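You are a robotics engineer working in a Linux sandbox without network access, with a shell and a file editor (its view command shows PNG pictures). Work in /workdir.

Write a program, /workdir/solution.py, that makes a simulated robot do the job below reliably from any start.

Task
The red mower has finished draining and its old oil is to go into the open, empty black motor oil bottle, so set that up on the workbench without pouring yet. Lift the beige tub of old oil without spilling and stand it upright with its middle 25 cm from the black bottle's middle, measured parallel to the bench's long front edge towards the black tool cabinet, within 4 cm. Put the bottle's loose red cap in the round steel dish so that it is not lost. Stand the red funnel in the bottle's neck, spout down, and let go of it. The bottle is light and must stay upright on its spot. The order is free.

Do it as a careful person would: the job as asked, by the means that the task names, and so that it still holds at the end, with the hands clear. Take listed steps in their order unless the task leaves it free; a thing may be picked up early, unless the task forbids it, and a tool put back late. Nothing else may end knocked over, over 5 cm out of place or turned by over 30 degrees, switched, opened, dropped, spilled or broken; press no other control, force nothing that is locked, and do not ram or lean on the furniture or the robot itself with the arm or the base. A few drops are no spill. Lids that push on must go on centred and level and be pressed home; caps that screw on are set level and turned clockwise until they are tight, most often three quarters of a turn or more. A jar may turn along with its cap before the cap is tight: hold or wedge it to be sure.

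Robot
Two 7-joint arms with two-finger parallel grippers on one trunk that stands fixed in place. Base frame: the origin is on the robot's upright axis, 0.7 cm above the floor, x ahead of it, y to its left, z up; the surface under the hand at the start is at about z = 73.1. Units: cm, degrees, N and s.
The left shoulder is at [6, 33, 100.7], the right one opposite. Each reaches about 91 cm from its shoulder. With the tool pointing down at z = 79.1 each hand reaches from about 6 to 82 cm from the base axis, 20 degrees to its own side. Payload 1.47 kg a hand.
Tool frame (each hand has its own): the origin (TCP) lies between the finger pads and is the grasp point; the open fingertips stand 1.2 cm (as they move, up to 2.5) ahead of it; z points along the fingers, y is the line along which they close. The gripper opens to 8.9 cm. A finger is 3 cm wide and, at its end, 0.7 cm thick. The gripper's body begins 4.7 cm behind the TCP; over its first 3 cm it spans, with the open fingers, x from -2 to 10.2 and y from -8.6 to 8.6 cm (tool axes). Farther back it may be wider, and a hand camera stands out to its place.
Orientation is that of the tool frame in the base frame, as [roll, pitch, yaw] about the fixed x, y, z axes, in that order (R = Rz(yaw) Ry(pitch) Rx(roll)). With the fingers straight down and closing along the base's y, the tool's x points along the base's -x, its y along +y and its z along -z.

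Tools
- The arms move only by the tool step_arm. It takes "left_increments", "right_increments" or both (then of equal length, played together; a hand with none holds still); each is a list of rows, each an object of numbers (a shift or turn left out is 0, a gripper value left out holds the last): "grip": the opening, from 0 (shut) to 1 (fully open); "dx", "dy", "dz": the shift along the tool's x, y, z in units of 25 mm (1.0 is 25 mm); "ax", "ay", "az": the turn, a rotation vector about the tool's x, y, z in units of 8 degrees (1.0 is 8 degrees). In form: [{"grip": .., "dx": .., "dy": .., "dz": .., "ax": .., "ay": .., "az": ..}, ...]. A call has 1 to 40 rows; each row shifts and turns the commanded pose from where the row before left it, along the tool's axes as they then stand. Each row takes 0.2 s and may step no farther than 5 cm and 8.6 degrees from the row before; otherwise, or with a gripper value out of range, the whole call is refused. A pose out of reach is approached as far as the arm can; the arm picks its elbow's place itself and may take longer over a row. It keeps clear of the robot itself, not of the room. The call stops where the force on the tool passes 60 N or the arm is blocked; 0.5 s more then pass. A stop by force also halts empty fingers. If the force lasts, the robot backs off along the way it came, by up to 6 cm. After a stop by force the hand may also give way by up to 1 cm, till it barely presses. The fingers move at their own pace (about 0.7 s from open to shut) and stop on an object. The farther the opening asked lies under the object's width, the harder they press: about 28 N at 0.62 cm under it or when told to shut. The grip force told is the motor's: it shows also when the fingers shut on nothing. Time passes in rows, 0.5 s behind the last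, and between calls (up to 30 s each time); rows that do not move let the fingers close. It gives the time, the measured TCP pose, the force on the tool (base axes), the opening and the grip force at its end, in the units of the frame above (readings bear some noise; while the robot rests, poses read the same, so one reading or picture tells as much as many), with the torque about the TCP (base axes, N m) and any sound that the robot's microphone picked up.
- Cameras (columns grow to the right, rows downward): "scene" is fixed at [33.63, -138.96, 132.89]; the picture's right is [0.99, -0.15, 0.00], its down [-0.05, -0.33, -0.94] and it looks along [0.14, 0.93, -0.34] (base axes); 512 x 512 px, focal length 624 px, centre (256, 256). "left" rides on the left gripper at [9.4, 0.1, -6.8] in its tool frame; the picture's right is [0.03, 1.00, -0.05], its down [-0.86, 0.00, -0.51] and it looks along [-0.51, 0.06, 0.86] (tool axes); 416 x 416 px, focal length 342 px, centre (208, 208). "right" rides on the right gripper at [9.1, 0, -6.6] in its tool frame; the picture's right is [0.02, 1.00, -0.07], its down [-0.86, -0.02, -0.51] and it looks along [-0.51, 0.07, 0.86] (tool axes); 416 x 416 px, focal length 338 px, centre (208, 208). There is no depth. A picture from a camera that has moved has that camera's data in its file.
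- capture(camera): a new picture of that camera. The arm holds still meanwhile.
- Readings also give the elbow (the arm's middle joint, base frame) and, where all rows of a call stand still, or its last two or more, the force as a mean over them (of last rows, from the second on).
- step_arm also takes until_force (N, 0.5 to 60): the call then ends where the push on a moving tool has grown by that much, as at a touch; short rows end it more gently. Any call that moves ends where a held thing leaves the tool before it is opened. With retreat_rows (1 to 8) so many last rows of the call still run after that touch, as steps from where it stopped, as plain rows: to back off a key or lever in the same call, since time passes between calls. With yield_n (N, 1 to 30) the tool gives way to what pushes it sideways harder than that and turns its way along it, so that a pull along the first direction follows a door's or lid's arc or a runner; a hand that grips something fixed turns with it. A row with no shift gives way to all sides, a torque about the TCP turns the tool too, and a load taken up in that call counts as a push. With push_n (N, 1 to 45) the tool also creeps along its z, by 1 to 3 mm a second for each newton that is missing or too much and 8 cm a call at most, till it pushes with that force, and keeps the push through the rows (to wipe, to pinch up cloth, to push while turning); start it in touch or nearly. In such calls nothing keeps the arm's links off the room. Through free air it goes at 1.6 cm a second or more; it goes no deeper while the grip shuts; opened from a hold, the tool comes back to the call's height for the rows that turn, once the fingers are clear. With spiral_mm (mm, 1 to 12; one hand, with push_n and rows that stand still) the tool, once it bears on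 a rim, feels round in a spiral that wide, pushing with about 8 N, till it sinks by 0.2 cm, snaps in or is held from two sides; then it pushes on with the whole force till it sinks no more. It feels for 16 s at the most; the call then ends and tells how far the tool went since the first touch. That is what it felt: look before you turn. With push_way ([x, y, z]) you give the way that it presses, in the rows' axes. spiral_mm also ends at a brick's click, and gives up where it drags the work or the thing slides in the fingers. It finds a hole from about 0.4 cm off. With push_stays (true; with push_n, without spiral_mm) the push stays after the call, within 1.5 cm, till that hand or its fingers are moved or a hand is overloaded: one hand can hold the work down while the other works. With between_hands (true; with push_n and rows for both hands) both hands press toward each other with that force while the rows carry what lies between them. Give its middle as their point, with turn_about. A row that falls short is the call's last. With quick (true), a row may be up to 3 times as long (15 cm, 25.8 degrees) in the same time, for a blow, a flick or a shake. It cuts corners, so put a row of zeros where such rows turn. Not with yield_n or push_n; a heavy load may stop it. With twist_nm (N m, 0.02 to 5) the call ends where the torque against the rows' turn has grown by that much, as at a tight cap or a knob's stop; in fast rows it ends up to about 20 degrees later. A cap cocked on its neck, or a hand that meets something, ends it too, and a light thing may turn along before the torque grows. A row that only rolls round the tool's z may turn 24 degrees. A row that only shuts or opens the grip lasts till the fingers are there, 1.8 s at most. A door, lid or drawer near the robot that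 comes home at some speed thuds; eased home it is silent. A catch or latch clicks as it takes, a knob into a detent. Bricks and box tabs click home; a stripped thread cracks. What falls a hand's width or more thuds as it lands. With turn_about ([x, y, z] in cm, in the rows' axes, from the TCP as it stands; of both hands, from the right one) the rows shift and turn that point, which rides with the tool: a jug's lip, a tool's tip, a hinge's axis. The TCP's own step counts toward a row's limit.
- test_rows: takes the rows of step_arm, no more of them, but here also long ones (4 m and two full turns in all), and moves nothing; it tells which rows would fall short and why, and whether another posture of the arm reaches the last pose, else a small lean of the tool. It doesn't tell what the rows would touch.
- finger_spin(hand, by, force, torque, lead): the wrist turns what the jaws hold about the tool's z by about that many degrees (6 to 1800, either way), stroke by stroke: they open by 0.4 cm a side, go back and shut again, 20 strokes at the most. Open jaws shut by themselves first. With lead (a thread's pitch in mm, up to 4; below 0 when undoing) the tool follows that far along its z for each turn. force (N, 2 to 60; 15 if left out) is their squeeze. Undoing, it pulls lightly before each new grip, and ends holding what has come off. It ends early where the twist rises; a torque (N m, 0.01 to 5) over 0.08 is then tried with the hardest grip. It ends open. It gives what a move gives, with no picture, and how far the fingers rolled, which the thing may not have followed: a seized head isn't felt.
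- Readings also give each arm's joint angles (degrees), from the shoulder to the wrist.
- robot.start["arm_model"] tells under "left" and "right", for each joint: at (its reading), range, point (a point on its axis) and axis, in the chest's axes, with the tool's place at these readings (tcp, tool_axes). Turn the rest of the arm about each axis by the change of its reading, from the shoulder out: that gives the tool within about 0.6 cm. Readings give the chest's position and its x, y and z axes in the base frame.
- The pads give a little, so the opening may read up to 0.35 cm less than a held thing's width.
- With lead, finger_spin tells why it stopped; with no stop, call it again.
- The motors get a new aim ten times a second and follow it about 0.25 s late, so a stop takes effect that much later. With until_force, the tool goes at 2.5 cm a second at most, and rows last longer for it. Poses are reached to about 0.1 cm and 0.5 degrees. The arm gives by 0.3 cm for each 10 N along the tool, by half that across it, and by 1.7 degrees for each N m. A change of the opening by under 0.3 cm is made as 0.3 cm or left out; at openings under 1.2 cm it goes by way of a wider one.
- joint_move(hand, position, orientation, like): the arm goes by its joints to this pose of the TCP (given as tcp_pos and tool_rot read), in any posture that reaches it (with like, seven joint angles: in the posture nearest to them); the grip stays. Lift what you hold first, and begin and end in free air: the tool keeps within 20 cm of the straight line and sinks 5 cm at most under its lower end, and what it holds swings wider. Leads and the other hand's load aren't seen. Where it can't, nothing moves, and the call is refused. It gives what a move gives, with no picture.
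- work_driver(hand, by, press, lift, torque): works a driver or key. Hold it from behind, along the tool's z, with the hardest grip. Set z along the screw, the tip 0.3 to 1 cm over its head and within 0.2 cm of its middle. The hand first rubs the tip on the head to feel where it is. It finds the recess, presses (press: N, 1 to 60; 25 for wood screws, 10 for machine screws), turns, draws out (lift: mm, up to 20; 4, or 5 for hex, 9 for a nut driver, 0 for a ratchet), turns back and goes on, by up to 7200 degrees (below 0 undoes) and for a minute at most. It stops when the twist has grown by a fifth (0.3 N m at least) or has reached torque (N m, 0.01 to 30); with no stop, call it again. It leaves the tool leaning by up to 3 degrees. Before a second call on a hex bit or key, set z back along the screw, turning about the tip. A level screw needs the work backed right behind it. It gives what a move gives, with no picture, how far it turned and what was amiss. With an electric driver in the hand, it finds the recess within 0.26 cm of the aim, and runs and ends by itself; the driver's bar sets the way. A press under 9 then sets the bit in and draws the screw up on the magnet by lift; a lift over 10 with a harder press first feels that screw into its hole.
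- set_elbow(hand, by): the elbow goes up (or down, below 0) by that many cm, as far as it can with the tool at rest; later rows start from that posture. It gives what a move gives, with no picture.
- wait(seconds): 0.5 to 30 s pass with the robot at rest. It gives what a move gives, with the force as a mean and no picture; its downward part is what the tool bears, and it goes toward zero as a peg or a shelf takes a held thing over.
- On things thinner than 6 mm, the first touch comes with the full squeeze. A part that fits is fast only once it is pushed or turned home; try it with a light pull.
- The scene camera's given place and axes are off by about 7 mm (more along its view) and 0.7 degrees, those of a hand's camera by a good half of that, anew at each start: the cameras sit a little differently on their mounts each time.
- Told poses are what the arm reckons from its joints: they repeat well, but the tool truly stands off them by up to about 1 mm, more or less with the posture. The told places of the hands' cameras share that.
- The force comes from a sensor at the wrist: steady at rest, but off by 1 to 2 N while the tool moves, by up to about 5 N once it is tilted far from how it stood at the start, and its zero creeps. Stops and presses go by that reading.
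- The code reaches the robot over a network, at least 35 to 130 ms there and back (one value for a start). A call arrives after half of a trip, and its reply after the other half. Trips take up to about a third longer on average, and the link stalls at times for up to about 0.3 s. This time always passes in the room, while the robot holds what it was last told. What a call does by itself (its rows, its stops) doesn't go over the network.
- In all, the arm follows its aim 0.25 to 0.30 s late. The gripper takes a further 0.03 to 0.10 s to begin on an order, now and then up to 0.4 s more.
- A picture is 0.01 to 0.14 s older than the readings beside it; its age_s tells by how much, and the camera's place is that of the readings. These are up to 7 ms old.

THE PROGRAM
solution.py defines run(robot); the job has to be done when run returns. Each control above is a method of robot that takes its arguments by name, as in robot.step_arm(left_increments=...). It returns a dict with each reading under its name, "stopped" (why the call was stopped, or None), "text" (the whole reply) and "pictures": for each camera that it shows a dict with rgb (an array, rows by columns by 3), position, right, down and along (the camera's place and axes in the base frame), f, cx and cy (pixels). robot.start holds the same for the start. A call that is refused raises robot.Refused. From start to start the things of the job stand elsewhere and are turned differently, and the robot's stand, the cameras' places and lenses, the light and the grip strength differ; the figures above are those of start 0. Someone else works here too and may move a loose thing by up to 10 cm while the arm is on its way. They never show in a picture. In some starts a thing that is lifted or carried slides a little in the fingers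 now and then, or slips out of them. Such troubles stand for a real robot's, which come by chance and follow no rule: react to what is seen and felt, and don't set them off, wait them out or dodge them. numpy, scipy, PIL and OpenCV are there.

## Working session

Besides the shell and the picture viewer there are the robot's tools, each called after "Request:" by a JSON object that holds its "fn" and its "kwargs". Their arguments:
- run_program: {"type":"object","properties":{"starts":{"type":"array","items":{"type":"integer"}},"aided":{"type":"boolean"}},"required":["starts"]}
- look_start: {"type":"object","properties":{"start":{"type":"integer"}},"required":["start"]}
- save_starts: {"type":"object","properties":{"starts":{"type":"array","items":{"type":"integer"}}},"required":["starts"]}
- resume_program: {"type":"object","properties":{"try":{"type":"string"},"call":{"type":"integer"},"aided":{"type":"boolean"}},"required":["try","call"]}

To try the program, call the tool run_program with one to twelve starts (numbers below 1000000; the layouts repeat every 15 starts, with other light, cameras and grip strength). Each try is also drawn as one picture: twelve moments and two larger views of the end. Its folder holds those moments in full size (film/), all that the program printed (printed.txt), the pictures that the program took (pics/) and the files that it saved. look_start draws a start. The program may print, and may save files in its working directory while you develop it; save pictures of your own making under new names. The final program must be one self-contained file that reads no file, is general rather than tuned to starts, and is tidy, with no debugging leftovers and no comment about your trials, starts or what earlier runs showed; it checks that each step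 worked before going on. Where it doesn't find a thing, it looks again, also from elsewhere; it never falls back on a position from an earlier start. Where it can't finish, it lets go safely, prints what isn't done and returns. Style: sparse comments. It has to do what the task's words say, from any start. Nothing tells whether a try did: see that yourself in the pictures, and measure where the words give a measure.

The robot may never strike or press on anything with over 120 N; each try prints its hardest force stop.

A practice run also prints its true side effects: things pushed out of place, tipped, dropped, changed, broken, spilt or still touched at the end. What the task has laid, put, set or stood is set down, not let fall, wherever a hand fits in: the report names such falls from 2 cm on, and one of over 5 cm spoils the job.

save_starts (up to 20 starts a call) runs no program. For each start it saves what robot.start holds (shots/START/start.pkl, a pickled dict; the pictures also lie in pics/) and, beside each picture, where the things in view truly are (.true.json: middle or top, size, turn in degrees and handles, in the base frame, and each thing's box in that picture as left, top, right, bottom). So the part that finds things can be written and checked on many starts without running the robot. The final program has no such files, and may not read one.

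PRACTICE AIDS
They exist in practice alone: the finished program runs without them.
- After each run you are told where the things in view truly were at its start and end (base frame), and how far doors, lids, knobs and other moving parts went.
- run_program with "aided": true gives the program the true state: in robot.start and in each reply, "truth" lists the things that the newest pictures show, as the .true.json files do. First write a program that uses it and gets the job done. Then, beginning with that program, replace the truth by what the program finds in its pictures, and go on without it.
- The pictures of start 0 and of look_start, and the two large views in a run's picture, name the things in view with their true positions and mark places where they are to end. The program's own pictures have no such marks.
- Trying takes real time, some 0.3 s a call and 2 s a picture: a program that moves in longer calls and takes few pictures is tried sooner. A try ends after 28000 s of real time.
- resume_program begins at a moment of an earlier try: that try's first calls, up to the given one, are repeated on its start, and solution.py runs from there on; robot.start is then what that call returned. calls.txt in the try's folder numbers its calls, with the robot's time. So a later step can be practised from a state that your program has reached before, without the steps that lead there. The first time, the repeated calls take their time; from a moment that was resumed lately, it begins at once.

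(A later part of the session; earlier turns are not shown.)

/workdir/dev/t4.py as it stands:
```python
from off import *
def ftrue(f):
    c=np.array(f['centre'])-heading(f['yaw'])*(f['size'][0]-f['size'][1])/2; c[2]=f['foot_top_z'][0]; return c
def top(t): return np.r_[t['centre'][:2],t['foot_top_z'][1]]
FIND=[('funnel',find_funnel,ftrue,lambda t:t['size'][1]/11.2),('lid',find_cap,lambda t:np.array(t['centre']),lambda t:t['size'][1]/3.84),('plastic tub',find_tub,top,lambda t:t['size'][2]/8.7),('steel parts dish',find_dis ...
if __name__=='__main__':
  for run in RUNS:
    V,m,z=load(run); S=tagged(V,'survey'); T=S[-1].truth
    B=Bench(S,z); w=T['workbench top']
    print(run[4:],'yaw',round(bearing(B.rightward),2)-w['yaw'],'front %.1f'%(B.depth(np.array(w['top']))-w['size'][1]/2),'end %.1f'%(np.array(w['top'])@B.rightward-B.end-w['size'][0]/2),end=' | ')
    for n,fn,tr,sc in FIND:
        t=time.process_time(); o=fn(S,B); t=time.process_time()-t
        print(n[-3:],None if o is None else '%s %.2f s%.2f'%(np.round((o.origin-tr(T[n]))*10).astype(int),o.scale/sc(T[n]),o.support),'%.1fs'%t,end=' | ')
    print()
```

```bash
cd /workdir && cat dev/f_job.py
```

```text
# ---------------------------------------------------------------- the job

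FINDERS = {"bottle": find_neck, "funnel": find_funnel, "cap": find_cap, "dish": find_dish, "tub": find_tub}
TUB_DISTANCE = 25.0
STANDOFF = 8.0

Grasp = namedtuple("Grasp", "arm pose opening widths then", defaults=(None,))


def apart(a, b):
    return np.linalg.norm(level(a - b))


class Job:
    def __init__(self, robot):
        link = Link(robot)
        self.arms = left, right = [Arm(link, hand) for hand in HANDS]
        left.other, right.other = right, left
        self.bench = self.room = self.tab = None
        self.known = {}
        self.setbacks, self.chance = 0, np.random.default_rng(0)

    def choose(self, options, rate, **limits):
        """After setbacks the preferences are shuffled a little, so that another plan gets its turn."""
        doubt = 0.4 * min(self.setbacks, 4)
        return choose([(penalty + doubt * self.chance.random(), plan) for penalty, plan in options], rate, **limits)

    # ------------------------------------------------------------ looking

    def look_round(self):
        views = []
        for arm in self.arms:
            for pose in () if arm.load else arm.tour:
                with suppress(Failed):
                    arm.travel(pose)
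                    arm.grip(FULL_OPENING)
                    views.append(arm.look())
        return views

    def look_at(self, target, name, distance=42.0, leans=(-18, 0, 12)):
        """Yields pictures of a point, each from another side."""
        options = [(arm, *option) for arm in self.arms if not arm.load
                   for option in arm.viewpoints(target, distance, leans, [name])]
        while options:
            arm, pose, _ = options.pop(np.argmin([np.abs(q - a.joints).max() + apart(p[0], a.pose[0]) * 3
                                                  for a, p, q in options]))
            try:
                arm.travel(pose)
            except Failed:
                options = options[::2][1:]
                continue
            arm.grip(FULL_OPENING)
            yield arm.look()
            options = [o for o in options if angle(o[1][1] @ LINE_OF_SIGHT, pose[1] @ LINE_OF_SIGHT) > 28]

    def note(self, name, thing):
        self.known[name] = self.room.things[name] = thing
        return thing

    def survey(self):
        views = self.look_round()
        self.bench = Bench(views, calibrate(views, {arm.hand: arm.camera for arm in self.arms}))
        self.room = Room(self.bench)
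        self.take_stock(views)
        self.room.carve(views)
        for arm in self.arms:
            arm.room = self.room
        for depth, side in product((35, 15, 48), (0, 25, -25)):
            if len(self.known) == len(FINDERS):
                return
            spot = (self.bench.front + depth) * self.bench.inward + side * self.bench.rightward + (self.bench.z + 8) * UP
            views += islice(self.look_at(spot, None, 46), 2)
            self.take_stock(views)
            self.room.carve(views[-2:])

    def take_stock(self, views):
        for name, find in FINDERS.items():
            thing = self.known.get(name) or find(views, self.bench)
            if thing:
                self.note(name, thing)

    def locate(self, name):
        """Finds a thing anew: first round its last place, then all over the bench."""
        known, views, found = self.known.get(name), [], None
        for view in islice(self.look_at(known.middle, name), 4) if known else ():
            views = views[-1:] + [view]
            found = len(views) > 1 and FINDERS[name](views, self.bench, known, known.middle)
            if found:
                break
        if not found:
            views = self.look_round()
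            found = FINDERS[name](views, self.bench, known)
        if not found:
            raise Failed(f"the {name} was not found")
        if name == "funnel":
            self.tab = found.tab(views)
        return self.note(name, found)

    # ------------------------------------------------------------ handling

    def pick(self, name, plan):
        """Takes hold of a thing, once a look from just before the grasp shows it where the plan has it."""
        for _ in range(5):
            thing = self.locate(name)
            grasp = plan(thing)
            if grasp is None:
                raise Failed(f"there is no room to handle the {name}")
            arm = grasp.arm
            arm.grip(grasp.opening)
            arm.travel(backed(grasp.pose, STANDOFF))
            now = thing.fitted([arm.look()], (0.5, 0.5, 0.02, 0.05 * (thing.axis[2] < 0.9), 0))
            if now.support > 0.6 and apart(now.origin, thing.origin) < 0.7 and angle(now.axis, thing.axis) < 6:
                break
        else:
            raise Failed(f"the {name} does not stay where it is seen")
        pose = shifted(turned(grasp.pose, matrix(swing(thing.axis, now.axis)), thing.origin), now.origin - thing.origin)
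        if not arm.move(pose, step=0.5, until_force=6):
            arm.grip(0)
            if grasp.widths[0] < arm.opening < grasp.widths[1]:
                arm.load = now.relative(arm.pose)
                del self.room.things[name]
                return grasp
        arm.grip(grasp.opening)
        arm.move(backed(pose, STANDOFF), step=2)
        raise Failed(f"the grasp at the {name} missed")

    def carry(self, arm, goal, lifts, ignore=()):
        """Takes the load to above a goal for the TCP, as low as it can and round what is in the way."""
        start, span = arm.pose, level(goal - arm.pose[0])
        sideways = np.cross(UP, span) / (np.linalg.norm(span) + 1e-6)
        options = []
        for lift, share, offset in product(lifts, (0.1, 0.5, 0.9), (0, -4, 4, -8, 8, -14, 14, -22, 22)):
            corner = share * span + offset * sideways
            detour = np.linalg.norm(corner) + np.linalg.norm(span - corner) - np.linalg.norm(span)
            if offset or share == 0.5:
                stops = [0 * span, corner, span] if offset else [0 * span, span]
                options.append((0.04 * detour + 0.4 * (lift - lifts[0]), [shifted(start, s + lift * UP) for s in stops]))

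        def rate(way):
            return arm.margin(way, arm.opening, arm.load, ignore, arm.joints)

        enough = min(3.0, rate([start, shifted(start, lifts[0] * UP)]),
                     arm.margin([shifted(start, span + lifts[-1] * UP)], arm.opening, arm.load, ignore))
        way, _ = choose(options, lambda way: rate([start] + way), max(enough, 1.0), min(enough - 0.2, 0.4))
        if way is None:
            raise Failed("there is no clear way for the load")
        arm.move(*way, step=2, gentle=True)

    def set_down(self, arm, drop, force):
        """Lowers the load by about that much, till it is felt to stand."""
        goal = shifted(arm.pose, -drop * UP)
        for _ in range(3):
            if not arm.move(shifted(goal, -0.6 * UP), step=0.3, until_force=force) or arm.pose[0][2] < goal[0][2] + 2:
                break

    def release(self, arm, name, opening, standoff=STANDOFF):
        self.note(name, arm.held)
        arm.load = None
        arm.grip(opening)
        arm.move(backed(arm.pose, standoff), step=1.5)

    def let_go(self, name):
        """Puts whatever a hand still holds down on a free spot, and notes where a lost thing may have gone."""
        for arm in self.arms:
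            if arm.load:
                with suppress(Failed):
                    self.put_aside(arm, name)
                arm.load = None
        if name in self.known and name not in self.room.things:
            hand = max(self.arms, key=lambda arm: np.linalg.norm(arm.pose[0] - arm.home[0]) * (arm.opening < 1))
            self.known[name] = self.known[name].at(level(hand.pose[0]) + (self.bench.z + 2) * UP, UP)

    def put_aside(self, arm, name):
        drop = arm.held.bottom - self.bench.z
        spots = [np.array([x, y, 0.0]) for x, y in product(range(-24, 25, 6), repeat=2)]
        spot, _ = choose([(0.05 * np.linalg.norm(s), s) for s in spots if self.bench.holds(arm.held.middle + s, 8)],
                         lambda s: arm.margin([arm.pose, shifted(arm.pose, s), shifted(arm.pose, s - drop * UP)],
                                              arm.opening, arm.load, q=arm.joints), least=-1)
        if spot is not None:
            arm.move(shifted(arm.pose, spot), shifted(arm.pose, spot - max(drop - 4, 0) * UP), step=2, gentle=True)
        self.set_down(arm, arm.held.bottom - self.bench.z, 10 if name == "tub" else 3)
        self.release(arm, name, arm.opening + 2.5)

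    # ------------------------------------------------------------ the cap

    def cap_grasp(self, cap):
        grip = level(cap.origin) + (cap.bottom + 2.8) * UP
        to_dish = level(self.known["dish"].origin - grip) + Dish.floor * UP
        yaws = range(0, 360, 20) if abs(cap.axis[2]) > 0.7 else bearing(cap.axis) + np.arange(0, 360, 90)
        options = [(0.03 * abs(lean) + 0.01 * apart(grip + to_dish, arm.chain.shoulder),
                    Grasp(arm, (grip + 0.015 * abs(lean) * UP, downward(yaw, lean)), 6.5, (1.6, 4.6)))
                   for arm, yaw, lean in product(self.arms, yaws, (0, 20, -20))]

        def rate(grasp):
            ends = grasp.pose, shifted(grasp.pose, to_dish)
            if not grasp.arm.postures(ends):
                return -np.inf
            return min(grasp.arm.margin([backed(pose, STANDOFF + 4), pose], grasp.opening, ignore=ignore)
                       for pose, ignore in zip(ends, (["cap"], ["cap", "dish"])))

        return self.choose(options, rate)[0]

    def stow_cap(self):
        dish = self.locate("dish")
        arm = self.pick("cap", self.cap_grasp).arm
        gap = apart(dish.origin, arm.held.origin)
        if gap > 16:
            self.carry(arm, arm.pose[0] + (dish.origin - arm.held.origin) * (1 - 13 / gap), (3.0, 6.0, 12.0))
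        for _ in range(3):
            lift = max(0, dish.origin[2] + 1.5 - arm.held.bottom)
            self.carry(arm, arm.pose[0] + dish.origin - arm.held.origin, (lift, lift + 6), ["dish"])
            if agreement([arm.look()], "bare", dish.rings(((3, -1.5), (5.5, -1.5)))).mean() > 0.12:
                dish = self.locate("dish")
            if apart(dish.origin, arm.held.origin) < 2:
                self.set_down(arm, arm.held.bottom - self.bench.z - Dish.floor * dish.scale, 3)
                return self.release(arm, "cap", arm.opening + 1.5, 12)
        raise Failed("the dish does not stay where it is seen")

    def cap_stowed(self):
        dish = self.known["dish"]
        views = list(islice(self.look_at(dish.origin, "dish", 36, (-18, 0)), 2))
        dish = self.note("dish", find_dish(views, self.bench, dish, dish.origin) or dish)
        grid = self.bench.grid(Dish.floor + 1.5, 0.4, dish.origin, 8)
        red = band_mean(agreement(views, "red", grid), 0, 1.0, 0.4) * (np.linalg.norm(level(grid - dish.origin), axis=-1) < 5)
        for spot in peaks(red, grid, 0.6, 1):
            return bool(self.note("cap", self.known["cap"].at(spot)))
        return False

    # ------------------------------------------------------------ the funnel

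    def funnel_grasp(self, funnel):
        return (funnel.axis[2] < 0.3 and self.rim_grasp(funnel)) or self.spout_grasp(funnel)

    def rest_spots(self, funnel):
        """Roomy places to lay the funnel down, each with a penalty."""
        grid = self.bench.grid(3.0, 3.0).reshape(-1, 3)
        grid = grid[self.bench.holds(grid, 13) & (grid[:, 0] < 62) & (np.abs(grid[:, 1]) < 48)]
        room = self.room.gaps(np.c_[grid, np.zeros(len(grid))], self.room.solids(["funnel"]))
        penalty = (0.2 * np.maximum(15 - np.minimum(room, self.bench.depth(grid) - 3), 0)
                   + 0.03 * np.linalg.norm(level(grid - funnel.middle), axis=1))
        spots = []
        for i in np.argsort(penalty):
            if len(spots) < 5 and all(apart(grid[i], spot) > 7 for _, spot in spots):
                spots.append((penalty[i] - penalty.min(), grid[i]))
        return spots

    def spout_grasp(self, funnel):
        """A hold on the spout, with the way on which the funnel is then laid on its side, mouth free."""
        standing = funnel.axis[2] > 0.9
        grips = []
        if standing:
            for yaw in range(0, 360, 20):
                rot = downward(yaw, 52)
                off = 90 if self.tab is None else angle(self.tab, heading(yaw))
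                grips.append((0.015 * max(0, abs(off - 85) - 30), (funnel.along(9.9) - 0.8 * rot[:, 2], rot)))
        else:
            for flip, lean in product((0, 180), (0, 20)):
                rot = downward(bearing(funnel.axis) + flip, lean if flip else -lean)
                grips.append((0.02 * lean, (funnel.along(9.0) - 1.3 * rot[:, 2], rot)))

        def way(pose, spot, twist):
            poses = [pose]
            for share in np.linspace(0, 1, 5):
                rot = turn(UP, twist * share) @ turn(pose[1][:, 1], 104 * standing * share)
                moved = funnel.turned(rot, funnel.middle)
                poses.append(shifted(turned(pose, rot, funnel.middle),
                                     share * level(spot - funnel.middle) + (self.bench.z + 3 - moved.bottom) * UP))
            return poses

        def rate(plan):
            arm, pose, spot, twist, q = plan
            poses, load = way(pose, spot, twist), funnel.relative(pose)
            down = shifted(poses[-1], -2.5 * UP)
            carrying = arm.postures(poses + [down], q)
            if not carrying:
                return -np.inf
            margin = min(arm.margin([down, backed(down, STANDOFF)], 4.5, None, ["funnel"], carrying[-1]),
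                         arm.clearance(carrying[2:], 1.7, load, ["funnel"]),
                         3 - 0.03 * (np.abs(carrying)[:, 2].max() - 50))
            if margin > 0:
                laid = funnel.lying(level(spot) + self.bench.z * UP, bearing(load.carried(down).axis))
                margin = min(margin, choose(self.rim_options(laid, None, (0,)), lambda g: self.rim_margin(laid, g))[1])
            return margin

        spots, options = self.rest_spots(funnel), []
        for arm, (penalty, pose) in product(self.arms, grips):
            reaching = arm.postures([backed(pose, STANDOFF), pose])
            margin = min(3.0, arm.clearance(reaching, 5.0, None, ["funnel"])) if reaching else 0
            if margin > 0.4:
                penalty += 3 - margin + 0.02 * max(0, apart(pose[0], arm.chain.shoulder) - 50)
                options += [(penalty + far + 0.006 * abs(twist), (arm, pose, spot, twist, reaching[-1]))
                            for (far, spot), twist in product(spots, (0, -45, 45, -90, 90, -150, 150))]
        plan, _ = self.choose(sorted(options, key=lambda option: option[0])[:300], rate)
        return plan and Grasp(*plan[:2], 5.0, (0.9, 2.6), way(*plan[1:4])[1:])

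    def rim_options(self, funnel, tab, angles=(0, -20, 20, -40, 40, -60, 60)):
        """Pinches of the funnel's wall at the rim, round from its highest point."""
        top = unit(UP + [1e-3, 0, 0] - funnel.axis * funnel.axis[2])
        slope = np.radians(Funnel.slope)
        for arm, round_by, flip in product(self.arms, angles, (1, -1)):
            out = turn(funnel.axis, round_by) @ top
            if tab is None or angle(out, tab) > 38:
                rot = frame(np.cos(slope) * funnel.axis - np.sin(slope) * out, flip * out)
                pose = funnel.along(0.3) + (Funnel.radius * funnel.scale - 0.1) * out + 0.3 * rot[:, 2], rot
                yield 0.02 * abs(round_by), Grasp(arm, pose, 3.6, (0.25, 1.5))

    def uprighting(self, pose, funnel):
        """The way on which a held funnel is lifted and turned spout down."""
        poses = [pose]
        for share in np.linspace(0, 1, 4):
            rot = matrix(swing(funnel.axis, -UP) * share)
            rise = funnel.bottom + 3 - funnel.turned(rot, funnel.middle).bottom
            poses.append(shifted(turned(pose, rot, funnel.middle), rise * UP))
        return poses

    def rim_margin(self, funnel, grasp):
        arm, load = grasp.arm, funnel.relative(grasp.pose)
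        reaching = arm.postures([backed(grasp.pose, STANDOFF), grasp.pose])
        if not reaching:
            return -np.inf
        return min(arm.clearance(reaching, grasp.opening, None, ["funnel"]),
                   arm.margin(self.uprighting(grasp.pose, funnel), 1.0, load, ["funnel"], reaching[-1]) + 1)

    def rim_grasp(self, funnel):
        options = list(self.rim_options(funnel, self.tab))
        at_neck = {}

        def rate(grasp):
            load = funnel.relative(grasp.pose)
            key = grasp.arm.hand, load.origin[1] > 0
            if key not in at_neck:
                at_neck[key] = self.over_neck(grasp.arm, load)[1]
            return min(at_neck[key], self.rim_margin(funnel, grasp))

        return self.choose(options, rate)[0]

    def aimed(self, pose, load, height):
        """The pose near this one that holds the funnel upright, its tip that high over the bottle's mouth."""
        rot = matrix(swing(pose[1] @ load.axis, -UP)) @ pose[1]
        return self.known["bottle"].origin + height * UP - rot @ load.tip, rot

    def over_neck(self, arm, load):
        """The best pose from which to lower the funnel into the neck, and its clearance."""
        def rate(pose):
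            seated = shifted(pose, -10 * UP)
            return arm.margin([shifted(pose, 3 * UP), seated, backed(seated, STANDOFF)], 3.0, ignore=["funnel", "bottle"])

        upright = self.aimed(arm.pose, load, 0)
        return self.choose([(0.004 * abs(twist), self.aimed(turned(upright, turn(UP, twist), upright[0]), load, 5.0))
                            for twist in range(-180, 180, 20)], rate, enough=5.0)

    def sight_funnel(self, arm, views):
        """Measures how the funnel sits in the hand."""
        now = arm.held.fitted(views, (0.7, 0.7, 0.7, 0.15, 0), (2, 1.5, 1, 0.6, 0.3))
        if now.support < 0.55:
            raise Failed("the funnel does not sit right in the fingers")
        arm.load = now.relative(arm.pose)

    def line_up(self, arm):
        """Brings the held funnel's tip over the neck; gives the arms that have both in sight."""
        for _ in range(3):
            self.sight_funnel(arm, [arm.look()])
            pose, _ = self.over_neck(arm, arm.load)
            if pose is None:
                raise Failed("there is no room over the bottle")
            arm.travel(pose)
            neck = self.known["bottle"]
            side = list(islice(self.look_at(neck.origin + 2 * UP, "bottle", 32, (18, 32)), 1))
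            views = [arm.look()] + side
            self.sight_funnel(arm, views)
            now = neck.fitted(views, (0.4, 0.4, 0.03, 0, 0), (0.6, 0.3, 0.2))
            if now.support < 0.5 or apart(now.origin, neck.origin) > 0.7:
                arm.move(shifted(arm.pose, 4 * UP))
                arm.go(shifted(arm.pose, 22 * unit(level(arm.home[0] - neck.origin))))
                self.locate("bottle")
                continue
            self.note("bottle", now)
            return [arm] + [arm.other] * len(side)
        raise Failed("the bottle does not stay where it is seen")

    def insert(self, arm, eyes):
        mouth = self.known["bottle"].origin
        for _ in range(4):
            arm.move(self.aimed(arm.pose, arm.load, 2.6), step=1.5)
            self.sight_funnel(arm, [eye.look() for eye in eyes])
            arm.move(self.aimed(arm.pose, arm.load, 2.2), step=1)
            if arm.move(self.aimed(arm.pose, arm.load, -0.2), step=0.25, until_force=2.5):
                continue
            self.sight_funnel(arm, [eye.look() for eye in eyes])
            if apart(arm.held.tip, mouth) > 0.9:
                arm.move(shifted(arm.pose, 3 * UP), step=1)
                continue
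            for _ in range(3):
                arm.move(self.aimed(arm.pose, arm.load, -5.6), step=0.25, until_force=2.5)
                if mouth[2] - arm.held.tip[2] > 3.7:
                    return self.release(arm, "funnel", 3.0)
        arm.move(shifted(arm.pose, (mouth[2] + 5 - arm.held.tip[2]) * UP), step=1.5)
        raise Failed("the spout does not go into the neck")

    def seat_funnel(self):
        self.locate("bottle")
        for _ in range(3):
            grasp = self.pick("funnel", self.funnel_grasp)
            arm = grasp.arm
            if not grasp.then:
                arm.move(*self.uprighting(arm.pose, arm.held)[1:], step=1.5, swivel=5)
                return self.insert(arm, self.line_up(arm))
            arm.move(*grasp.then, step=2, swivel=6)
            self.set_down(arm, 3.0, 3)
            self.release(arm, "funnel", 4.5)
        raise Failed("the funnel's rim cannot be reached")

    def funnel_seated(self):
        neck, views = self.known["bottle"], []
        for view in islice(self.look_at(neck.origin + 4 * UP, "funnel", 36, (10, 25)), 3):
            views.append(view)
            found = len(views) > 1 and find_seated_funnel(views, self.bench, self.known["funnel"], neck)
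            if found and apart(found.along(7.0), neck.origin) < 2.5:
                return bool(self.note("funnel", found))
        if "funnel" in self.room.things:
            self.known["funnel"] = self.known["funnel"].at(level(neck.origin) + self.bench.z * UP, UP)
        return False

    # ------------------------------------------------------------ the tub

    def tub_goal(self, tub):
        """The asked place, given up by a little where something stands too near."""
        goal = level(self.known["bottle"].origin) + TUB_DISTANCE * self.bench.rightward + tub.origin[2] * UP
        options = [(0.0, goal)] + [(0.4 * far, goal + far * heading(yaw)) for far in (1.2, 2.4) for yaw in range(0, 360, 45)]
        solids = self.room.solids(["tub"])
        return choose(options, lambda spot: self.room.gaps(tub.at(spot).spheres(), solids).min(), 1.5, -np.inf)[0]

    def tub_grasp(self, tub):
        to_goal = self.tub_goal(tub) - tub.origin
        options = []
        for arm, side, flip, lean in product(self.arms, range(0, 360, 20), (90, -90), (0, -12, 12, -24, 24)):
            pose = backed((tub.origin + Tub.wall * tub.scale * heading(side), downward(side + flip, lean)), 0.025 * abs(lean) - 1.1)
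            reach = max(apart(pose[0] + shift, arm.chain.shoulder) for shift in (0, to_goal))
            if reach < 88:
                options.append((0.05 * abs(lean) + 0.04 * max(0, reach - 66), Grasp(arm, pose, 3.6, (0.2, 1.4))))

        def rate(grasp):
            ends = grasp.pose, shifted(grasp.pose, to_goal)
            if not grasp.arm.postures([shifted(pose, 4 * UP) for pose in ends]):
                return -np.inf
            return min(grasp.arm.margin([backed(pose, STANDOFF), pose], grasp.opening, ignore=["tub"]) for pose in ends)

        return self.choose(options, rate)[0]

    def place_tub(self):
        arm = self.pick("tub", self.tub_grasp).arm
        tub, start = arm.held, arm.pose[0]
        self.carry(arm, start + self.tub_goal(tub) - tub.origin, (3.5, 7.0))
        self.set_down(arm, arm.pose[0][2] - start[2], 9)
        self.release(arm, "tub", 3.6)

    def tub_placed(self):
        return apart(self.locate("tub").origin, self.known["bottle"].origin + TUB_DISTANCE * self.bench.rightward) < 3

    # ------------------------------------------------------------ all of it

    def work(self):
        """Does each step till a look shows it done; gives what is left undone."""
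        steps = (("cap", self.stow_cap, self.cap_stowed, "the cap is not in the dish"),
                 ("funnel", self.seat_funnel, self.funnel_seated, "the funnel does not stand in the bottle"),
                 ("tub", self.place_tub, self.tub_placed, "the tub does not stand at its place"))
        undone = []
        for name, act, done, complaint in steps:
            for self.setbacks in range(5):
                reason = "it did not stay"
                try:
                    act()
                except Failed as failure:
                    reason = failure
                    self.let_go(name)
                with suppress(Failed):
                    if done():
                        break
            else:
                undone.append(f"{complaint}: {reason}")
        return undone


def run(robot):
    job = Job(robot)
    try:
        job.survey()
        undone = job.work()
    except Failed as failure:
        undone = [f"nothing is set up: {failure}"]
    for arm in job.arms:
        with suppress(Failed):
            arm.park()
    for line in undone:
        print("Not done:", line)
```

```bash
cd /workdir && cat dev/z_log.py dev/mk.sh dev/ed.py dev/fails.sh dev/t15.py dev/off.py dev/t7.py; ls runs | tail -30; nproc
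```

```text
# ---- practice-only logging
import pickle as _pk, builtins as _b, time as _t, traceback as _tb
_L = dict(shots=[], truth={}, n=0, depth=0, time=0, tag="")
np.set_printoptions(precision=2, suppress=True, linewidth=200)
def _log(*a):
    with open("log.txt", "a") as f: _b.print("%3d %5.1f " % (_L["n"], _L["time"]) + " " * _L["depth"], *a, file=f)
def _truth(r):
    t = r.get("truth")
    if isinstance(t, dict): t = t["things"]
    for x in t or []:
        if x["name"] == "lid" and max(x["size"]) > 5.2: continue
        _L["truth"][x["name"]] = x
    return t
def _show(x):
    if isinstance(x, Solid): return "%s(%s %s k%.2f s%.2f)" % (type(x).__name__, x.origin, x.axis, x.scale, x.support)
    if isinstance(x, Grasp): return "Grasp(%s %s z%s then=%s)" % (x.arm.hand, x.pose[0], x.pose[1][:, 2], bool(x.then))
    if isinstance(x, Arm): return x.hand + (" holds " + _show(x.held) + (" tip %s" % x.held.tip if isinstance(x.load, Funnel) else "") if x.load else "")
    if isinstance(x, (str, bool, int, type(None), np.bool_)): return str(x)
    if isinstance(x, float): return "%.2f" % x
    if isinstance(x, np.ndarray) and x.size <= 3: return str(x)
    return "."
_call = Link.call
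def _call2(self, control, **kw):
    try: r = _call(self, control, **kw)
    except Failed as e:
        _log("REFUSED", control, e); raise
    _L["n"] += 1; _L["time"] = r["time_s"]
    h = kw.get("hand") or ("left" if "left_increments" in kw else "right")
    extra = {k: v for k, v in r.items() if k not in self.robot.start and "allow a turn" not in k and "stopped" not in k and "mean" not in k}
    rows = kw.get(h + "_increments", [])
    _log("~", control[:5], h[0], rows[0] if len(rows) == 1 and "grip" in rows[0] else len(rows), r[h + "_tcp_pos"], "F", r[h + "_force"], "o", r[h + "_opening"], "q", np.round(r[h + "_joint angles"]).astype(int).tolist(), ("STOP " + r["stopped"][:90]) if r["stopped"] else "", str(extra)[:200] if extra else "")
    return r
Link.call = _call2
def _look(self):
    r = self.link.robot.capture(camera=self.hand); _L["n"] += 1
    pic = dict(r["pictures"][self.hand], camera=self.hand, tag=_L["tag"], truth=_truth(r), poses={self.hand: self.pose}, opening={self.hand: self.opening}, n=_L["n"])
    _L["shots"].append(pic); _log("~ look", self.hand[0], "#%d" % (len(_L["shots"]) - 1))
    return View(r["pictures"][self.hand], self.camera, self.pose, self.opening)
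Arm.look = _look
_NAMES = dict(funnel="funnel", cap="lid", tub="plastic tub", dish="steel parts dish", bottle="motor oil bottle")
def _wrap(name, fn):
    def inner(self, *a, **k):
        quiet = name in ("note", "sight_funnel")
        if not quiet: _log(">", name, *map(_show, a))
        _L["depth"] += 1; old = _L["tag"]; _L["tag"] = old if old == "survey" else name; t = _t.process_time()
        try: r = fn(self, *a, **k)
        except Failed as e:
            if not getattr(e, "told", 0): _log("FAILED", name, e)
            e.told = 1; raise
        finally: _L["depth"] -= 1; _L["tag"] = old
        x = _L["truth"].get(_NAMES.get(a[0])) if name == "note" else _L["truth"].get("funnel") if name == "sight_funnel" else None
        if r is not None and name != "locate" and _show(r) != "." or quiet:
            _log("<", name, _show(a[0] if name == "sight_funnel" else r), "%.1fs" % (_t.process_time() - t), ("TRUE", x["centre"], x["tilt"]) if x else "")
        return r
    return inner
for _n, _f in list(vars(Job).items()):
    if callable(_f) and not _n.startswith("_") and _n not in ("choose", "look_at", "rim_options", "rim_margin", "uprighting", "aimed", "rest_spots", "laying"):
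        setattr(Job, _n, _wrap(_n, _f))
_init = Job.__init__
def _init2(self, robot):
    _init(self, robot); _L["job"] = self
Job.__init__ = _init2
_run = run
def run(robot):
    try: _run(robot)
    finally:
        j = _L["job"]
        _pk.dump(dict(start=robot.start, shots=_L["shots"], cal=({a.hand: (a.camera.mount, a.camera.gain) for a in j.arms}, j.bench and j.bench.z)), open("shots.pkl", "wb"))
#!/bin/sh
cd /workdir; cat dev/[a-h]_*.py > solution.py; [ "$1" = final ] || cat dev/z_log.py >> solution.py; python3 -c "import solution"; wc -l solution.py
def sub(f,*pairs):
    s=open(f).read()
    for a,b in zip(pairs[::2],pairs[1::2]):
        assert s.count(a)==1,(f,a,s.count(a))
        s=s.replace(a,b)
    open(f,'w').write(s)
def cut(f,a,b,new):
    s=open(f).read(); assert s.count(a)==1,(a,s.count(a)); i=s.index(a); j=s.index(b,i+1) if b else len(s)
    open(f,'w').write(s[:i]+new+s[j:])
#!/bin/sh
for d in /workdir/runs/$1_*; do echo "== $(basename $d)"; grep -E "FAILED|REFUSED|(stowed|seated|placed) False|heard|thud" $d/log.txt | sed 's/  */ /g' | cut -c1-${2:-130}; done
from t7 import *
class Fake:
    class Refused(Exception): pass
    def __init__(s,start): s.start=dict(start)
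def mkjob(run):
    V,m,z=load(run); S=tagged(V,'survey')
    J=Job(Fake(pickle.load(open(f'/workdir/runs/{run}/shots.pkl','rb'))['start']))
    J.bench=Bench(S,z); J.room=Room(J.bench); J.take_stock(S); J.room.carve(S)
    for a in J.arms: a.room=J.room; put(a,a.home)
    J.tab=J.known['funnel'].tab(S)
    return J,S
def put(a,pose):
    st=a.link.state; st[a.hand+'_tcp_pos']=pose[0]; st[a.hand+'_tool_rot']=Rotation.from_matrix(pose[1]).as_euler('xyz',degrees=True); st[a.hand+'_joint angles']=a.chain.posture(*pose)
def desc(g): return g and '%s yaw%d lean%d'%(g.arm.hand[0],bearing(-matrix(swing(g.pose[1][:,2],-UP))@g.pose[1][:,0]),angle(g.pose[1][:,2],-UP))
if __name__=='__main__':
  oc=Job.choose; last=[0]
  def ch(s,*a,**k):
      r=oc(s,*a,**k); last[0]=r[1]; return r
  Job.choose=ch
  for run in [RUNS[int(i)] for i in sys.argv[1:]] or RUNS:
    J,S=mkjob(run); out=[run[9:],'tab err %d'%angle(J.tab,heading(S[-1].truth['funnel']['yaw']))]
    for n,f in (('cap',J.cap_grasp),('funnel',J.funnel_grasp),('funnel',J.funnel_grasp),('tub',J.tub_grasp)):
        t=time.process_time(); g=f(J.known[n]); out.append('| %s m%.1f %.1fs'%(desc(g),last[0],time.process_time()-t))
        F=J.known['funnel']
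        if n=='funnel' and g and g.then:
            l=F.relative(g.pose).carried(g.then[-1]); out.append('to %s hd %d'%(np.round(l.middle-F.middle)[:2],bearing(l.axis))); J.note(n,F.lying(level(l.middle)+J.bench.z*UP,bearing(l.axis))); J.tab=None
        elif n=='funnel': J.note(n,F.at(J.known['bottle'].origin+7.5*UP,-UP))
    print(*out)
import glob,pickle,time,sys,os
for f in sorted(glob.glob('/workdir/dev/[a-h]_*.py')): exec(compile(open(f).read(),f,'exec'))
from mont import mont
np.set_printoptions(precision=2,suppress=True,linewidth=200)
OLD=['006_start0']+[f'007_start{s}' for s in (1,2,3,4,5,6,7,9,10,12)]
RUNS=[f'00{8+(s>7)}_start{s}' for s in range(15)]
def load(run,cal=True):
    D=pickle.load(open(f'/workdir/runs/{run}/shots.pkl','rb'))
    mounts={h:Camera(h) for h in HANDS}
    cf=f'/workdir/my/cal_{run}.pkl'; z=None
    if cal and os.path.exists(cf): mounts,z=pickle.load(open(cf,'rb'))
    if cal and 'cal' in D:
        z=D['cal'][1]
        for h in HANDS: mounts[h].mount,mounts[h].gain=D['cal'][0][h]
    V=[];T={}
    for s in D['shots']:
        h=s['camera']
        for x in s.get('truth') or []:
            if x['name']=='lid' and x['size'][0]>5: continue
            T[x['name']]=x
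        if h=='scene': continue
        v=View(s,mounts[h],s['poses'][h],s['opening'][h]); v.tag=s['tag']; v.truth=dict(T); v.all=s.get('truth'); V.append(v)
    return V,mounts,z
def tagged(V,*t): return [v for v in V if v.tag in t]
from t5 import *
def mapimg(S,R):
    g=level_grid(R.bench.z,0.45)
    im=np.dstack([sum(v.sees(g)*sample(v.colour[...,c],v.project(g)) for v in S) for c in range(3)])/np.maximum(1,sum(v.sees(g)*1 for v in S))[...,None]
    h=cv2.resize(R.heights.astype(np.uint8),im.shape[1::-1],interpolation=cv2.INTER_NEAREST)
    col=cv2.applyColorMap((h*8).astype(np.uint8),cv2.COLORMAP_TURBO)[...,::-1]
    return np.clip(np.where(h[...,None]>0,col,im*1.2),0,255).astype(np.uint8).copy()
def clutter(V):
    out={}
    for v in V:
        for x in v.all or []:
            if x['name'] in('paint can','spray can','chain lube can','kitchen roll') or (x['name']=='lid' and x['size'][0]>5):
                k=tuple(np.round(x['centre'][:2]).astype(int).tolist())
                if k not in out or x['foot_top_z'][1]>out[k]['foot_top_z'][1]: out[k]=x
    return out.values()
if __name__=='__main__':
  ims=[]
  for run in [r.split('/')[-1] for a in sys.argv[1:] for r in sorted(glob.glob(f'../runs/{a}*'))]:
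    V,m,z=load(run); S=tagged(V,'survey'); B=Bench(S,z); R=Room(B); R.things={k:f(S,B) for k,f in FINDERS.items()}
    R.carve(S); print(run,end=' ')
    im=mapimg(S,R)
    for x in clutter(V):
        c=np.array(x['centre']); r=min(x['size'][:2])/2; H=x['foot_top_z'][1]-z
        ring=np.array([np.r_[c[:2]+r*heading(a)[:2],z+hh,0] for a in range(0,360,20) for hh in (H-0.3,H/2)])
        g=R.gaps(ring,[])
        cv2.circle(im,tuple(((c[:2]-AREA[0]+.5)/0.45)[::-1].round().astype(int).tolist()),int(r/0.45),(255,255,255),1)
        print('%s(%d,%d) miss %.1f;'%(x['name'][:5],*c[:2],g.max()),end=' ')
    print()
    ims.append(im)
  show([ims[i:i+4] for i in range(0,len(ims),4)])
007_start10
007_start12
007_start2
007_start3
007_start4
007_start5
007_start6
007_start7
007_start9
008_start0
008_start1
008_start2
008_start3
008_start4
008_start5
008_start6
008_start7
009_start10
009_start11
009_start12
009_start13
009_start14
009_start8
009_start9
010_start0
010_start4
011_start0
011_start12
011_start3
011_start4
2
```

```bash
cd /workdir && grep -v "~" runs/011_start12/log.txt | sed 's/  */ /g' | cut -c1-150 | head -120; ls runs/011_start12 | head; cat dev/t5.py | head -30
```

```text
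 0 0.0 > survey
 0 0.0 > look_round
 29 38.8 > take_stock .
 29 38.8 < note Neck([44.04 5.92 94.33] [-0. 0. 1.] k0.99 s0.92) 0.0s ('TRUE', [44.1, 6.0, 84.7], 0)
 29 38.8 < note Funnel([ 34.05 -14.57 73.99] [-0. 0. 1.] k1.00 s0.89) 0.0s ('TRUE', [35.2, -14.4, 79.9], 0)
 29 38.8 < note Cap([33.5 12.41 75.03] [ 0. -0. 1.] k0.97 s0.90) 0.0s ('TRUE', [33.6, 12.5, 74.9], 0)
 29 38.8 < note Dish([54.5 27.3 78.11] [0. 0. 1.] k1.01 s0.51) 0.0s ('TRUE', [54.4, 27.6, 75.9], 0)
 29 38.8 < note Tub([74.08 -9.07 82.26] [-0. -0. 1.] k0.97 s0.80) 0.0s ('TRUE', [74.1, -9.0, 78.1], 0)
 29 38.8 > work
 29 38.8 > stow_cap
 29 38.8 > locate dish
 33 49.0 < note Dish([54.6 27.4 78.11] [0. 0. 1.] k1.01 s0.42) 0.0s ('TRUE', [54.4, 27.6, 75.9], 0)
 33 49.0 > pick cap .
 33 49.0 > locate cap
 37 53.9 < note Cap([33.59 12.44 74.98] [ 0. -0. 1.] k0.97 s1.00) 0.0s ('TRUE', [33.6, 12.5, 74.9], 0)
 37 53.9 > cap_grasp Cap([33.59 12.44 74.98] [ 0. -0. 1.] k0.97 s1.00)
 37 53.9 < cap_grasp Grasp(left [33.59 12.44 77.06] z[ 0.32 0.12 -0.94] then=False) 0.5s 
 43 66.6 < pick Grasp(left [33.59 12.44 77.06] z[ 0.32 0.12 -0.94] then=False) 0.9s 
 43 66.6 > carry left holds Cap([33.41 12.42 74.98] [-0. -0. 1.] k0.97 s0.00) [44.06 19.92 78.75] .
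 44 69.3 FAILED carry it slipped out of the fingers
 44 69.3 > let_go cap
 44 69.3 > cap_stowed
 49 75.3 < note Dish([54.4 27.2 78.11] [0. 0. 1.] k1.01 s0.58) 0.0s ('TRUE', [54.4, 27.6, 75.9], 0)
 49 75.3 < cap_stowed False 0.3s 
 49 75.3 > stow_cap
 49 75.3 > locate dish
 53 78.8 < note Dish([54.8 27.3 78.11] [0. 0. 1.] k1.01 s0.55) 0.0s ('TRUE', [54.4, 27.6, 75.9], 0)
 53 78.8 > pick cap .
 53 78.8 > locate cap
 57 83.5 < note Cap([28.94 14.49 74.99] [ 0. -0. 1.] k0.97 s0.84) 0.0s ('TRUE', [29.0, 14.5, 74.9], 0)
 57 83.5 > cap_grasp Cap([28.94 14.49 74.99] [ 0. -0. 1.] k0.97 s0.84)
 57 83.5 < cap_grasp Grasp(left [28.94 14.49 76.76] z[ 0. 0. -1.] then=False) 0.0s 
 63 94.1 < pick Grasp(left [28.94 14.49 76.76] z[ 0. 0. -1.] then=False) 0.4s 
 63 94.1 > carry left holds Cap([28.95 14.61 74.99] [ 0. -0. 1.] k0.97 s0.00) [43.12 21.55 78.5 ] .
 64 100.3 > carry left holds Cap([43.14 21.7 80.96] [ 0. -0. 1.] k0.97 s0.00) [54.79 27.28 79.91] . .
 66 103.5 > set_down left holds Cap([54.86 27.27 81. ] [ 0. -0. 1.] k0.97 s0.00) 4.60 3
 67 107.8 > release left holds Cap([54.84 27.21 76.36] [ 0. -0. 1.] k0.97 s0.00) cap 5.32 12
 67 107.8 < note Cap([54.84 27.21 76.36] [ 0. -0. 1.] k0.97 s0.00) 0.0s ('TRUE', [54.8, 27.1, 80.9], 0)
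 69 111.0 > cap_stowed
 74 117.3 < note Dish([54.3 27.4 78.11] [0. 0. 1.] k1.01 s0.51) 0.0s ('TRUE', [54.4, 27.6, 75.9], 0)
 74 117.3 < note Cap([54.3 26.6 76.86] [ 0. -0. 1.] k0.97 s0.00) 0.0s ('TRUE', [54.8, 27.0, 76.3], 0)
 74 117.3 < cap_stowed True 0.3s 
 74 117.3 > seat_funnel
 74 117.3 > locate bottle
 78 122.0 < note Neck([44.1 5.91 94.33] [0. 0. 1.] k0.99 s1.00) 0.0s ('TRUE', [44.1, 6.0, 84.7], 0)
 78 122.0 > pick funnel .
 78 122.0 > locate funnel
 82 128.0 < note Funnel([ 34.23 -14.52 73.97] [-0. 0. 1.] k1.00 s0.94) 0.0s ('TRUE', [35.2, -14.4, 79.9], 0)
 82 128.0 > funnel_grasp Funnel([ 34.23 -14.52 73.97] [-0. 0. 1.] k1.00 s0.94)
 82 128.0 > spout_grasp Funnel([ 34.23 -14.52 73.97] [-0. 0. 1.] k1.00 s0.94)
 82 128.0 < spout_grasp Grasp(right [ 34.72 -14.93 84.32] z[-0.6 0.51 -0.62] then=True) 1.6s 
 82 128.0 < funnel_grasp Grasp(right [ 34.72 -14.93 84.32] z[-0.6 0.51 -0.62] then=True) 1.6s 
 88 143.5 < pick Grasp(right [ 34.72 -14.93 84.32] z[-0.6 0.51 -0.62] then=True) 2.0s 
 89 148.6 > set_down right holds Funnel([ 46.23 -19.75 82.65] [-0.75 0.62 -0.25] k1.00 s0.00) tip [ 37.2 -12.29 79.6 ] 3.00 3
 90 151.6 > release right holds Funnel([ 46.05 -19.8 79.26] [-0.74 0.62 -0.26] k1.00 s0.00) tip [ 37.11 -12.27 76.13] funnel 4.50
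 90 151.6 < note Funnel([ 46.05 -19.8 79.26] [-0.74 0.62 -0.26] k1.00 s0.00) 0.0s ('TRUE', [35.2, -14.4, 79.9], 0)
 92 154.4 > pick funnel .
 92 154.4 > locate funnel
 97 160.3 < note Funnel([ 48.95 -13.28 79.36] [-0.92 0.08 -0.39] k1.00 s0.95) 0.0s ('TRUE', [44.0, -12.0, 76.3], 113)
 97 160.3 > funnel_grasp Funnel([ 48.95 -13.28 79.36] [-0.92 0.08 -0.39] k1.00 s0.95)
 97 160.3 > rim_grasp Funnel([ 48.95 -13.28 79.36] [-0.92 0.08 -0.39] k1.00 s0.95)
 97 160.3 > over_neck left Funnel([-0. -4.61 2.68] [0. 0.59 0.81] k1.00 s0.00)
 97 160.3 > over_neck left Funnel([0. 4.61 2.68] [-0. -0.59 0.81] k1.00 s0.00)
 97 160.3 > over_neck right Funnel([-0. -4.61 2.68] [0. 0.59 0.81] k1.00 s0.00)
 97 160.3 > over_neck right Funnel([0. 4.61 2.68] [-0. -0.59 0.81] k1.00 s0.00)
 97 160.3 < rim_grasp Grasp(right [ 46.36 -14.88 83.73] z[-0.51 0.24 -0.83] then=False) 0.5s 
 97 160.3 < funnel_grasp Grasp(right [ 46.36 -14.88 83.73] z[-0.51 0.24 -0.83] then=False) 0.5s 
103 173.4 < pick Grasp(right [ 46.36 -14.88 83.73] z[-0.51 0.24 -0.83] then=False) 1.0s 
104 177.4 > line_up right holds Funnel([ 46.24 -12.61 89.08] [ 0.01 -0. -1. ] k1.00 s0.00) tip [ 46.32 -12.67 76.98]
105 177.4 < sight_funnel right holds Funnel([ 46.06 -12.61 89.41] [ 0.05 0.01 -1. ] k1.00 s0.00) tip [ 46.7 -12.48 77.32] 0.0s ('TRUE', [47.4, -12.0, 
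105 177.4 > over_neck right holds Funnel([ 46.06 -12.61 89.41] [ 0.05 0.01 -1. ] k1.00 s0.00) tip [ 46.7 -12.48 77.32] Funnel([0.18 4.56 2.4 ] [ 0. -0
111 185.7 < sight_funnel right holds Funnel([ 44.28 5.87 111.55] [ 0.04 0.01 -1. ] k1.00 s0.00) tip [44.79 6.03 99.46] 0.0s ('TRUE', [45.4, 6.5, 105.6
111 185.7 < note Neck([44.03 5.89 94.34] [ 0. -0. 1.] k0.99 s0.86) 0.0s ('TRUE', [44.1, 6.0, 84.7], 0)
111 185.7 > insert right holds Funnel([ 44.28 5.87 111.55] [ 0.04 0.01 -1. ] k1.00 s0.00) tip [44.79 6.03 99.46] .
114 186.9 < sight_funnel right holds Funnel([ 44.01 5.87 109.12] [-0. -0.01 -1. ] k1.00 s0.00) tip [44. 5.78 97.02] 0.0s ('TRUE', [44.9, 6.3, 103.0], 
118 190.4 < sight_funnel right holds Funnel([ 44.06 5.8 106.26] [ 0.01 0.01 -1. ] k1.00 s0.00) tip [44.13 5.94 94.16] 0.0s ('TRUE', [45.0, 6.3, 100.2]
119 195.1 > release right holds Funnel([ 43.99 5.91 102.1 ] [-0. 0. -1.] k1.00 s0.00) tip [43.99 5.92 90. ] funnel 3.00
119 195.1 < note Funnel([ 43.99 5.91 102.1 ] [-0. 0. -1.] k1.00 s0.00) 0.0s ('TRUE', [45.0, 6.3, 100.2], 179)
121 197.9 > funnel_seated
128 210.8 < note Funnel([ 44.12 5.83 101.93] [-0. -0.03 -1. ] k1.00 s0.58) 0.0s ('TRUE', [44.9, 6.5, 95.9], 179)
128 210.8 < funnel_seated True 0.3s 
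128 210.8 > place_tub
128 210.8 > pick tub .
128 210.8 > locate tub
133 224.3 < note Tub([73.99 -8.92 82.44] [ 0. -0. 1.] k0.97 s0.96) 0.0s ('TRUE', [74.1, -9.0, 78.1], 0)
133 224.3 > tub_grasp Tub([73.99 -8.92 82.44] [ 0. -0. 1.] k0.97 s0.96)
133 224.3 > tub_goal Tub([73.99 -8.92 82.44] [ 0. -0. 1.] k0.97 s0.96)
133 224.3 < tub_goal [ 44.8 -19.09 82.44] 0.0s 
133 224.3 < tub_grasp Grasp(right [68.98 -4.72 81.34] z[ 0. 0. -1.] then=False) 1.3s 
135 232.7 FAILED pick the right arm has no clear way
135 232.7 > let_go tub
135 232.7 > tub_placed
135 232.7 > locate tub
139 244.3 < note Tub([73.99 -8.93 82.44] [ 0. -0. 1.] k0.97 s0.97) 0.0s ('TRUE', [74.1, -9.0, 78.1], 0)
139 244.3 < tub_placed False 0.5s 
139 244.3 > place_tub
139 244.3 > pick tub .
139 244.3 > locate tub
143 251.9 < note Tub([73.98 -8.93 82.44] [ 0. -0. 1.] k0.97 s0.95) 0.0s ('TRUE', [74.1, -9.0, 78.1], 0)
143 251.9 > tub_grasp Tub([73.98 -8.93 82.44] [ 0. -0. 1.] k0.97 s0.95)
143 251.9 > tub_goal Tub([73.98 -8.93 82.44] [ 0. -0. 1.] k0.97 s0.95)
143 251.9 < tub_goal [ 44.8 -19.09 82.44] 0.0s 
143 251.9 < tub_grasp Grasp(right [68.98 -4.74 81.34] z[ 0. 0. -1.] then=False) 1.0s 
144 256.3 FAILED pick the right arm has no clear way
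144 256.3 > let_go tub
144 256.3 > tub_placed
144 256.3 > locate tub
148 266.3 < note Tub([73.97 -8.93 82.44] [0. 0. 1.] k0.97 s0.88) 0.0s ('TRUE', [74.1, -9.0, 78.1], 0)
148 266.3 < tub_placed False 0.5s 
148 266.3 > place_tub
148 266.3 > pick tub .
148 266.3 > locate tub
152 273.9 < note Tub([73.98 -8.91 82.44] [ 0. -0. 1.] k0.97 s0.94) 0.0s ('TRUE', [74.1, -9.0, 78.1], 0)
152 273.9 > tub_grasp Tub([73.98 -8.91 82.44] [ 0. -0. 1.] k0.97 s0.94)
152 273.9 > tub_goal Tub([73.98 -8.91 82.44] [ 0. -0. 1.] k0.97 s0.94)
152 273.9 < tub_goal [ 44.8 -19.09 82.44] 0.0s 
152 273.9 < tub_grasp Grasp(right [68.98 -4.71 81.34] z[ 0. 0. -1.] then=False) 1.6s 
153 278.6 FAILED pick the right arm has no clear way
153 278.6 > let_go tub
153 278.6 > tub_placed
calls.txt
film
film.png
log.txt
pics
printed.txt
shots.pkl
solution.py
from t4 import *
def crop(v,c,r,img=None,n=170,sol=()):
    uv=v.project(c); px=v.f/np.linalg.norm(c-v.placed()[0])*r
    k=n/(2*px); M=np.array([[k,0,n/2-k*uv[0]],[0,k,n/2-k*uv[1]]])
    img=(np.clip(v.rgb/255,0,1)**0.55*255) if img is None else img
    o=np.ascontiguousarray(np.clip(cv2.warpAffine(img,M,(n,n)),0,255).astype(np.uint8))
    if o.ndim==2: o=np.dstack([o]*3)
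    for s in sol:
        for p in v.project(s.outline(v)[0])[::2]: cv2.circle(o,tuple(np.round(M@np.r_[p,1]).astype(int).tolist()),0,(0,255,0),-1)
    return o
def show(rows):
    from PIL import Image
    rows=[np.hstack(r) for r in rows]; w=max(r.shape[1] for r in rows)
    Image.fromarray(np.vstack([np.pad(r,((0,0),(0,w-r.shape[1]),(0,0))) for r in rows])).save('../my/a.png')
if __name__=='__main__':
  rows=[]
  for run in (RUNS[0],RUNS[2]):
    V,m,z=load(run); S=tagged(V,'survey','over'); T=S[0].truth|S[5].truth
    n=top(T['motor oil bottle'])
    rows.append([crop(v,n,4,sol=[Neck(n)]) for v in S if v.sees(n)][-8:])
  V,m,z=load(RUNS[1]); S=tagged(V,'survey'); n=top(S[-1].truth['plastic tub'])
  W=[v for v in S if v.sees(n)][:4]
  rows.append([crop(v,n,10) for v in W]+[crop(v,n,10,(v.beige-1.5)*170) for v in W])
  r=[]
  for run in (RUNS[2],RUNS[3],RUNS[8]):
    V,m,z=load(run); S=tagged(V,'survey')
    r.append(np.dstack([(agreement(S,'wood',level_grid(z,0.4))*255).astype(np.uint8)]*3))
  rows.append(r); show(rows)
  for run in RUNS:
    V,m,z=load(run); S=tagged(V,'survey'); B=Bench(S,z); n=top(S[-1].truth['plastic tub'])
```

```bash
cd /workdir/dev && python3 t7.py 008_ 009_ 011_start12
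```

```text
008_start0 kitch(66,19) miss 0.6; 
008_start1 paint(29,-57) miss 1.7; paint(65,28) miss 0.5; lid(76,-39) miss 1.5; 
008_start2 paint(62,35) miss 0.8; 
008_start3 lid(56,-9) miss 1.0; paint(60,28) miss -0.1; 
008_start4 paint(35,-48) miss 2.2; lid(62,0) miss -0.0; 
008_start5 
008_start6 kitch(52,39) miss 2.5; 
008_start7 kitch(70,34) miss 1.7; 
009_start10 
009_start11 paint(42,-44) miss 0.1; lid(65,34) miss 0.5; 
009_start12 lid(57,-3) miss 0.1; lid(49,47) miss 3.0; kitch(76,-30) miss 2.0; 
009_start13 lid(50,-37) miss 0.4; 
009_start14 lid(70,35) miss 0.3; 
009_start8 paint(52,31) miss 0.4; 
009_start9 lid(40,-49) miss -0.0; lid(49,32) miss 0.7; 
011_start12 lid(57,-3) miss 0.1; lid(49,47) miss 3.0; kitch(76,-30) miss 2.0; 
```

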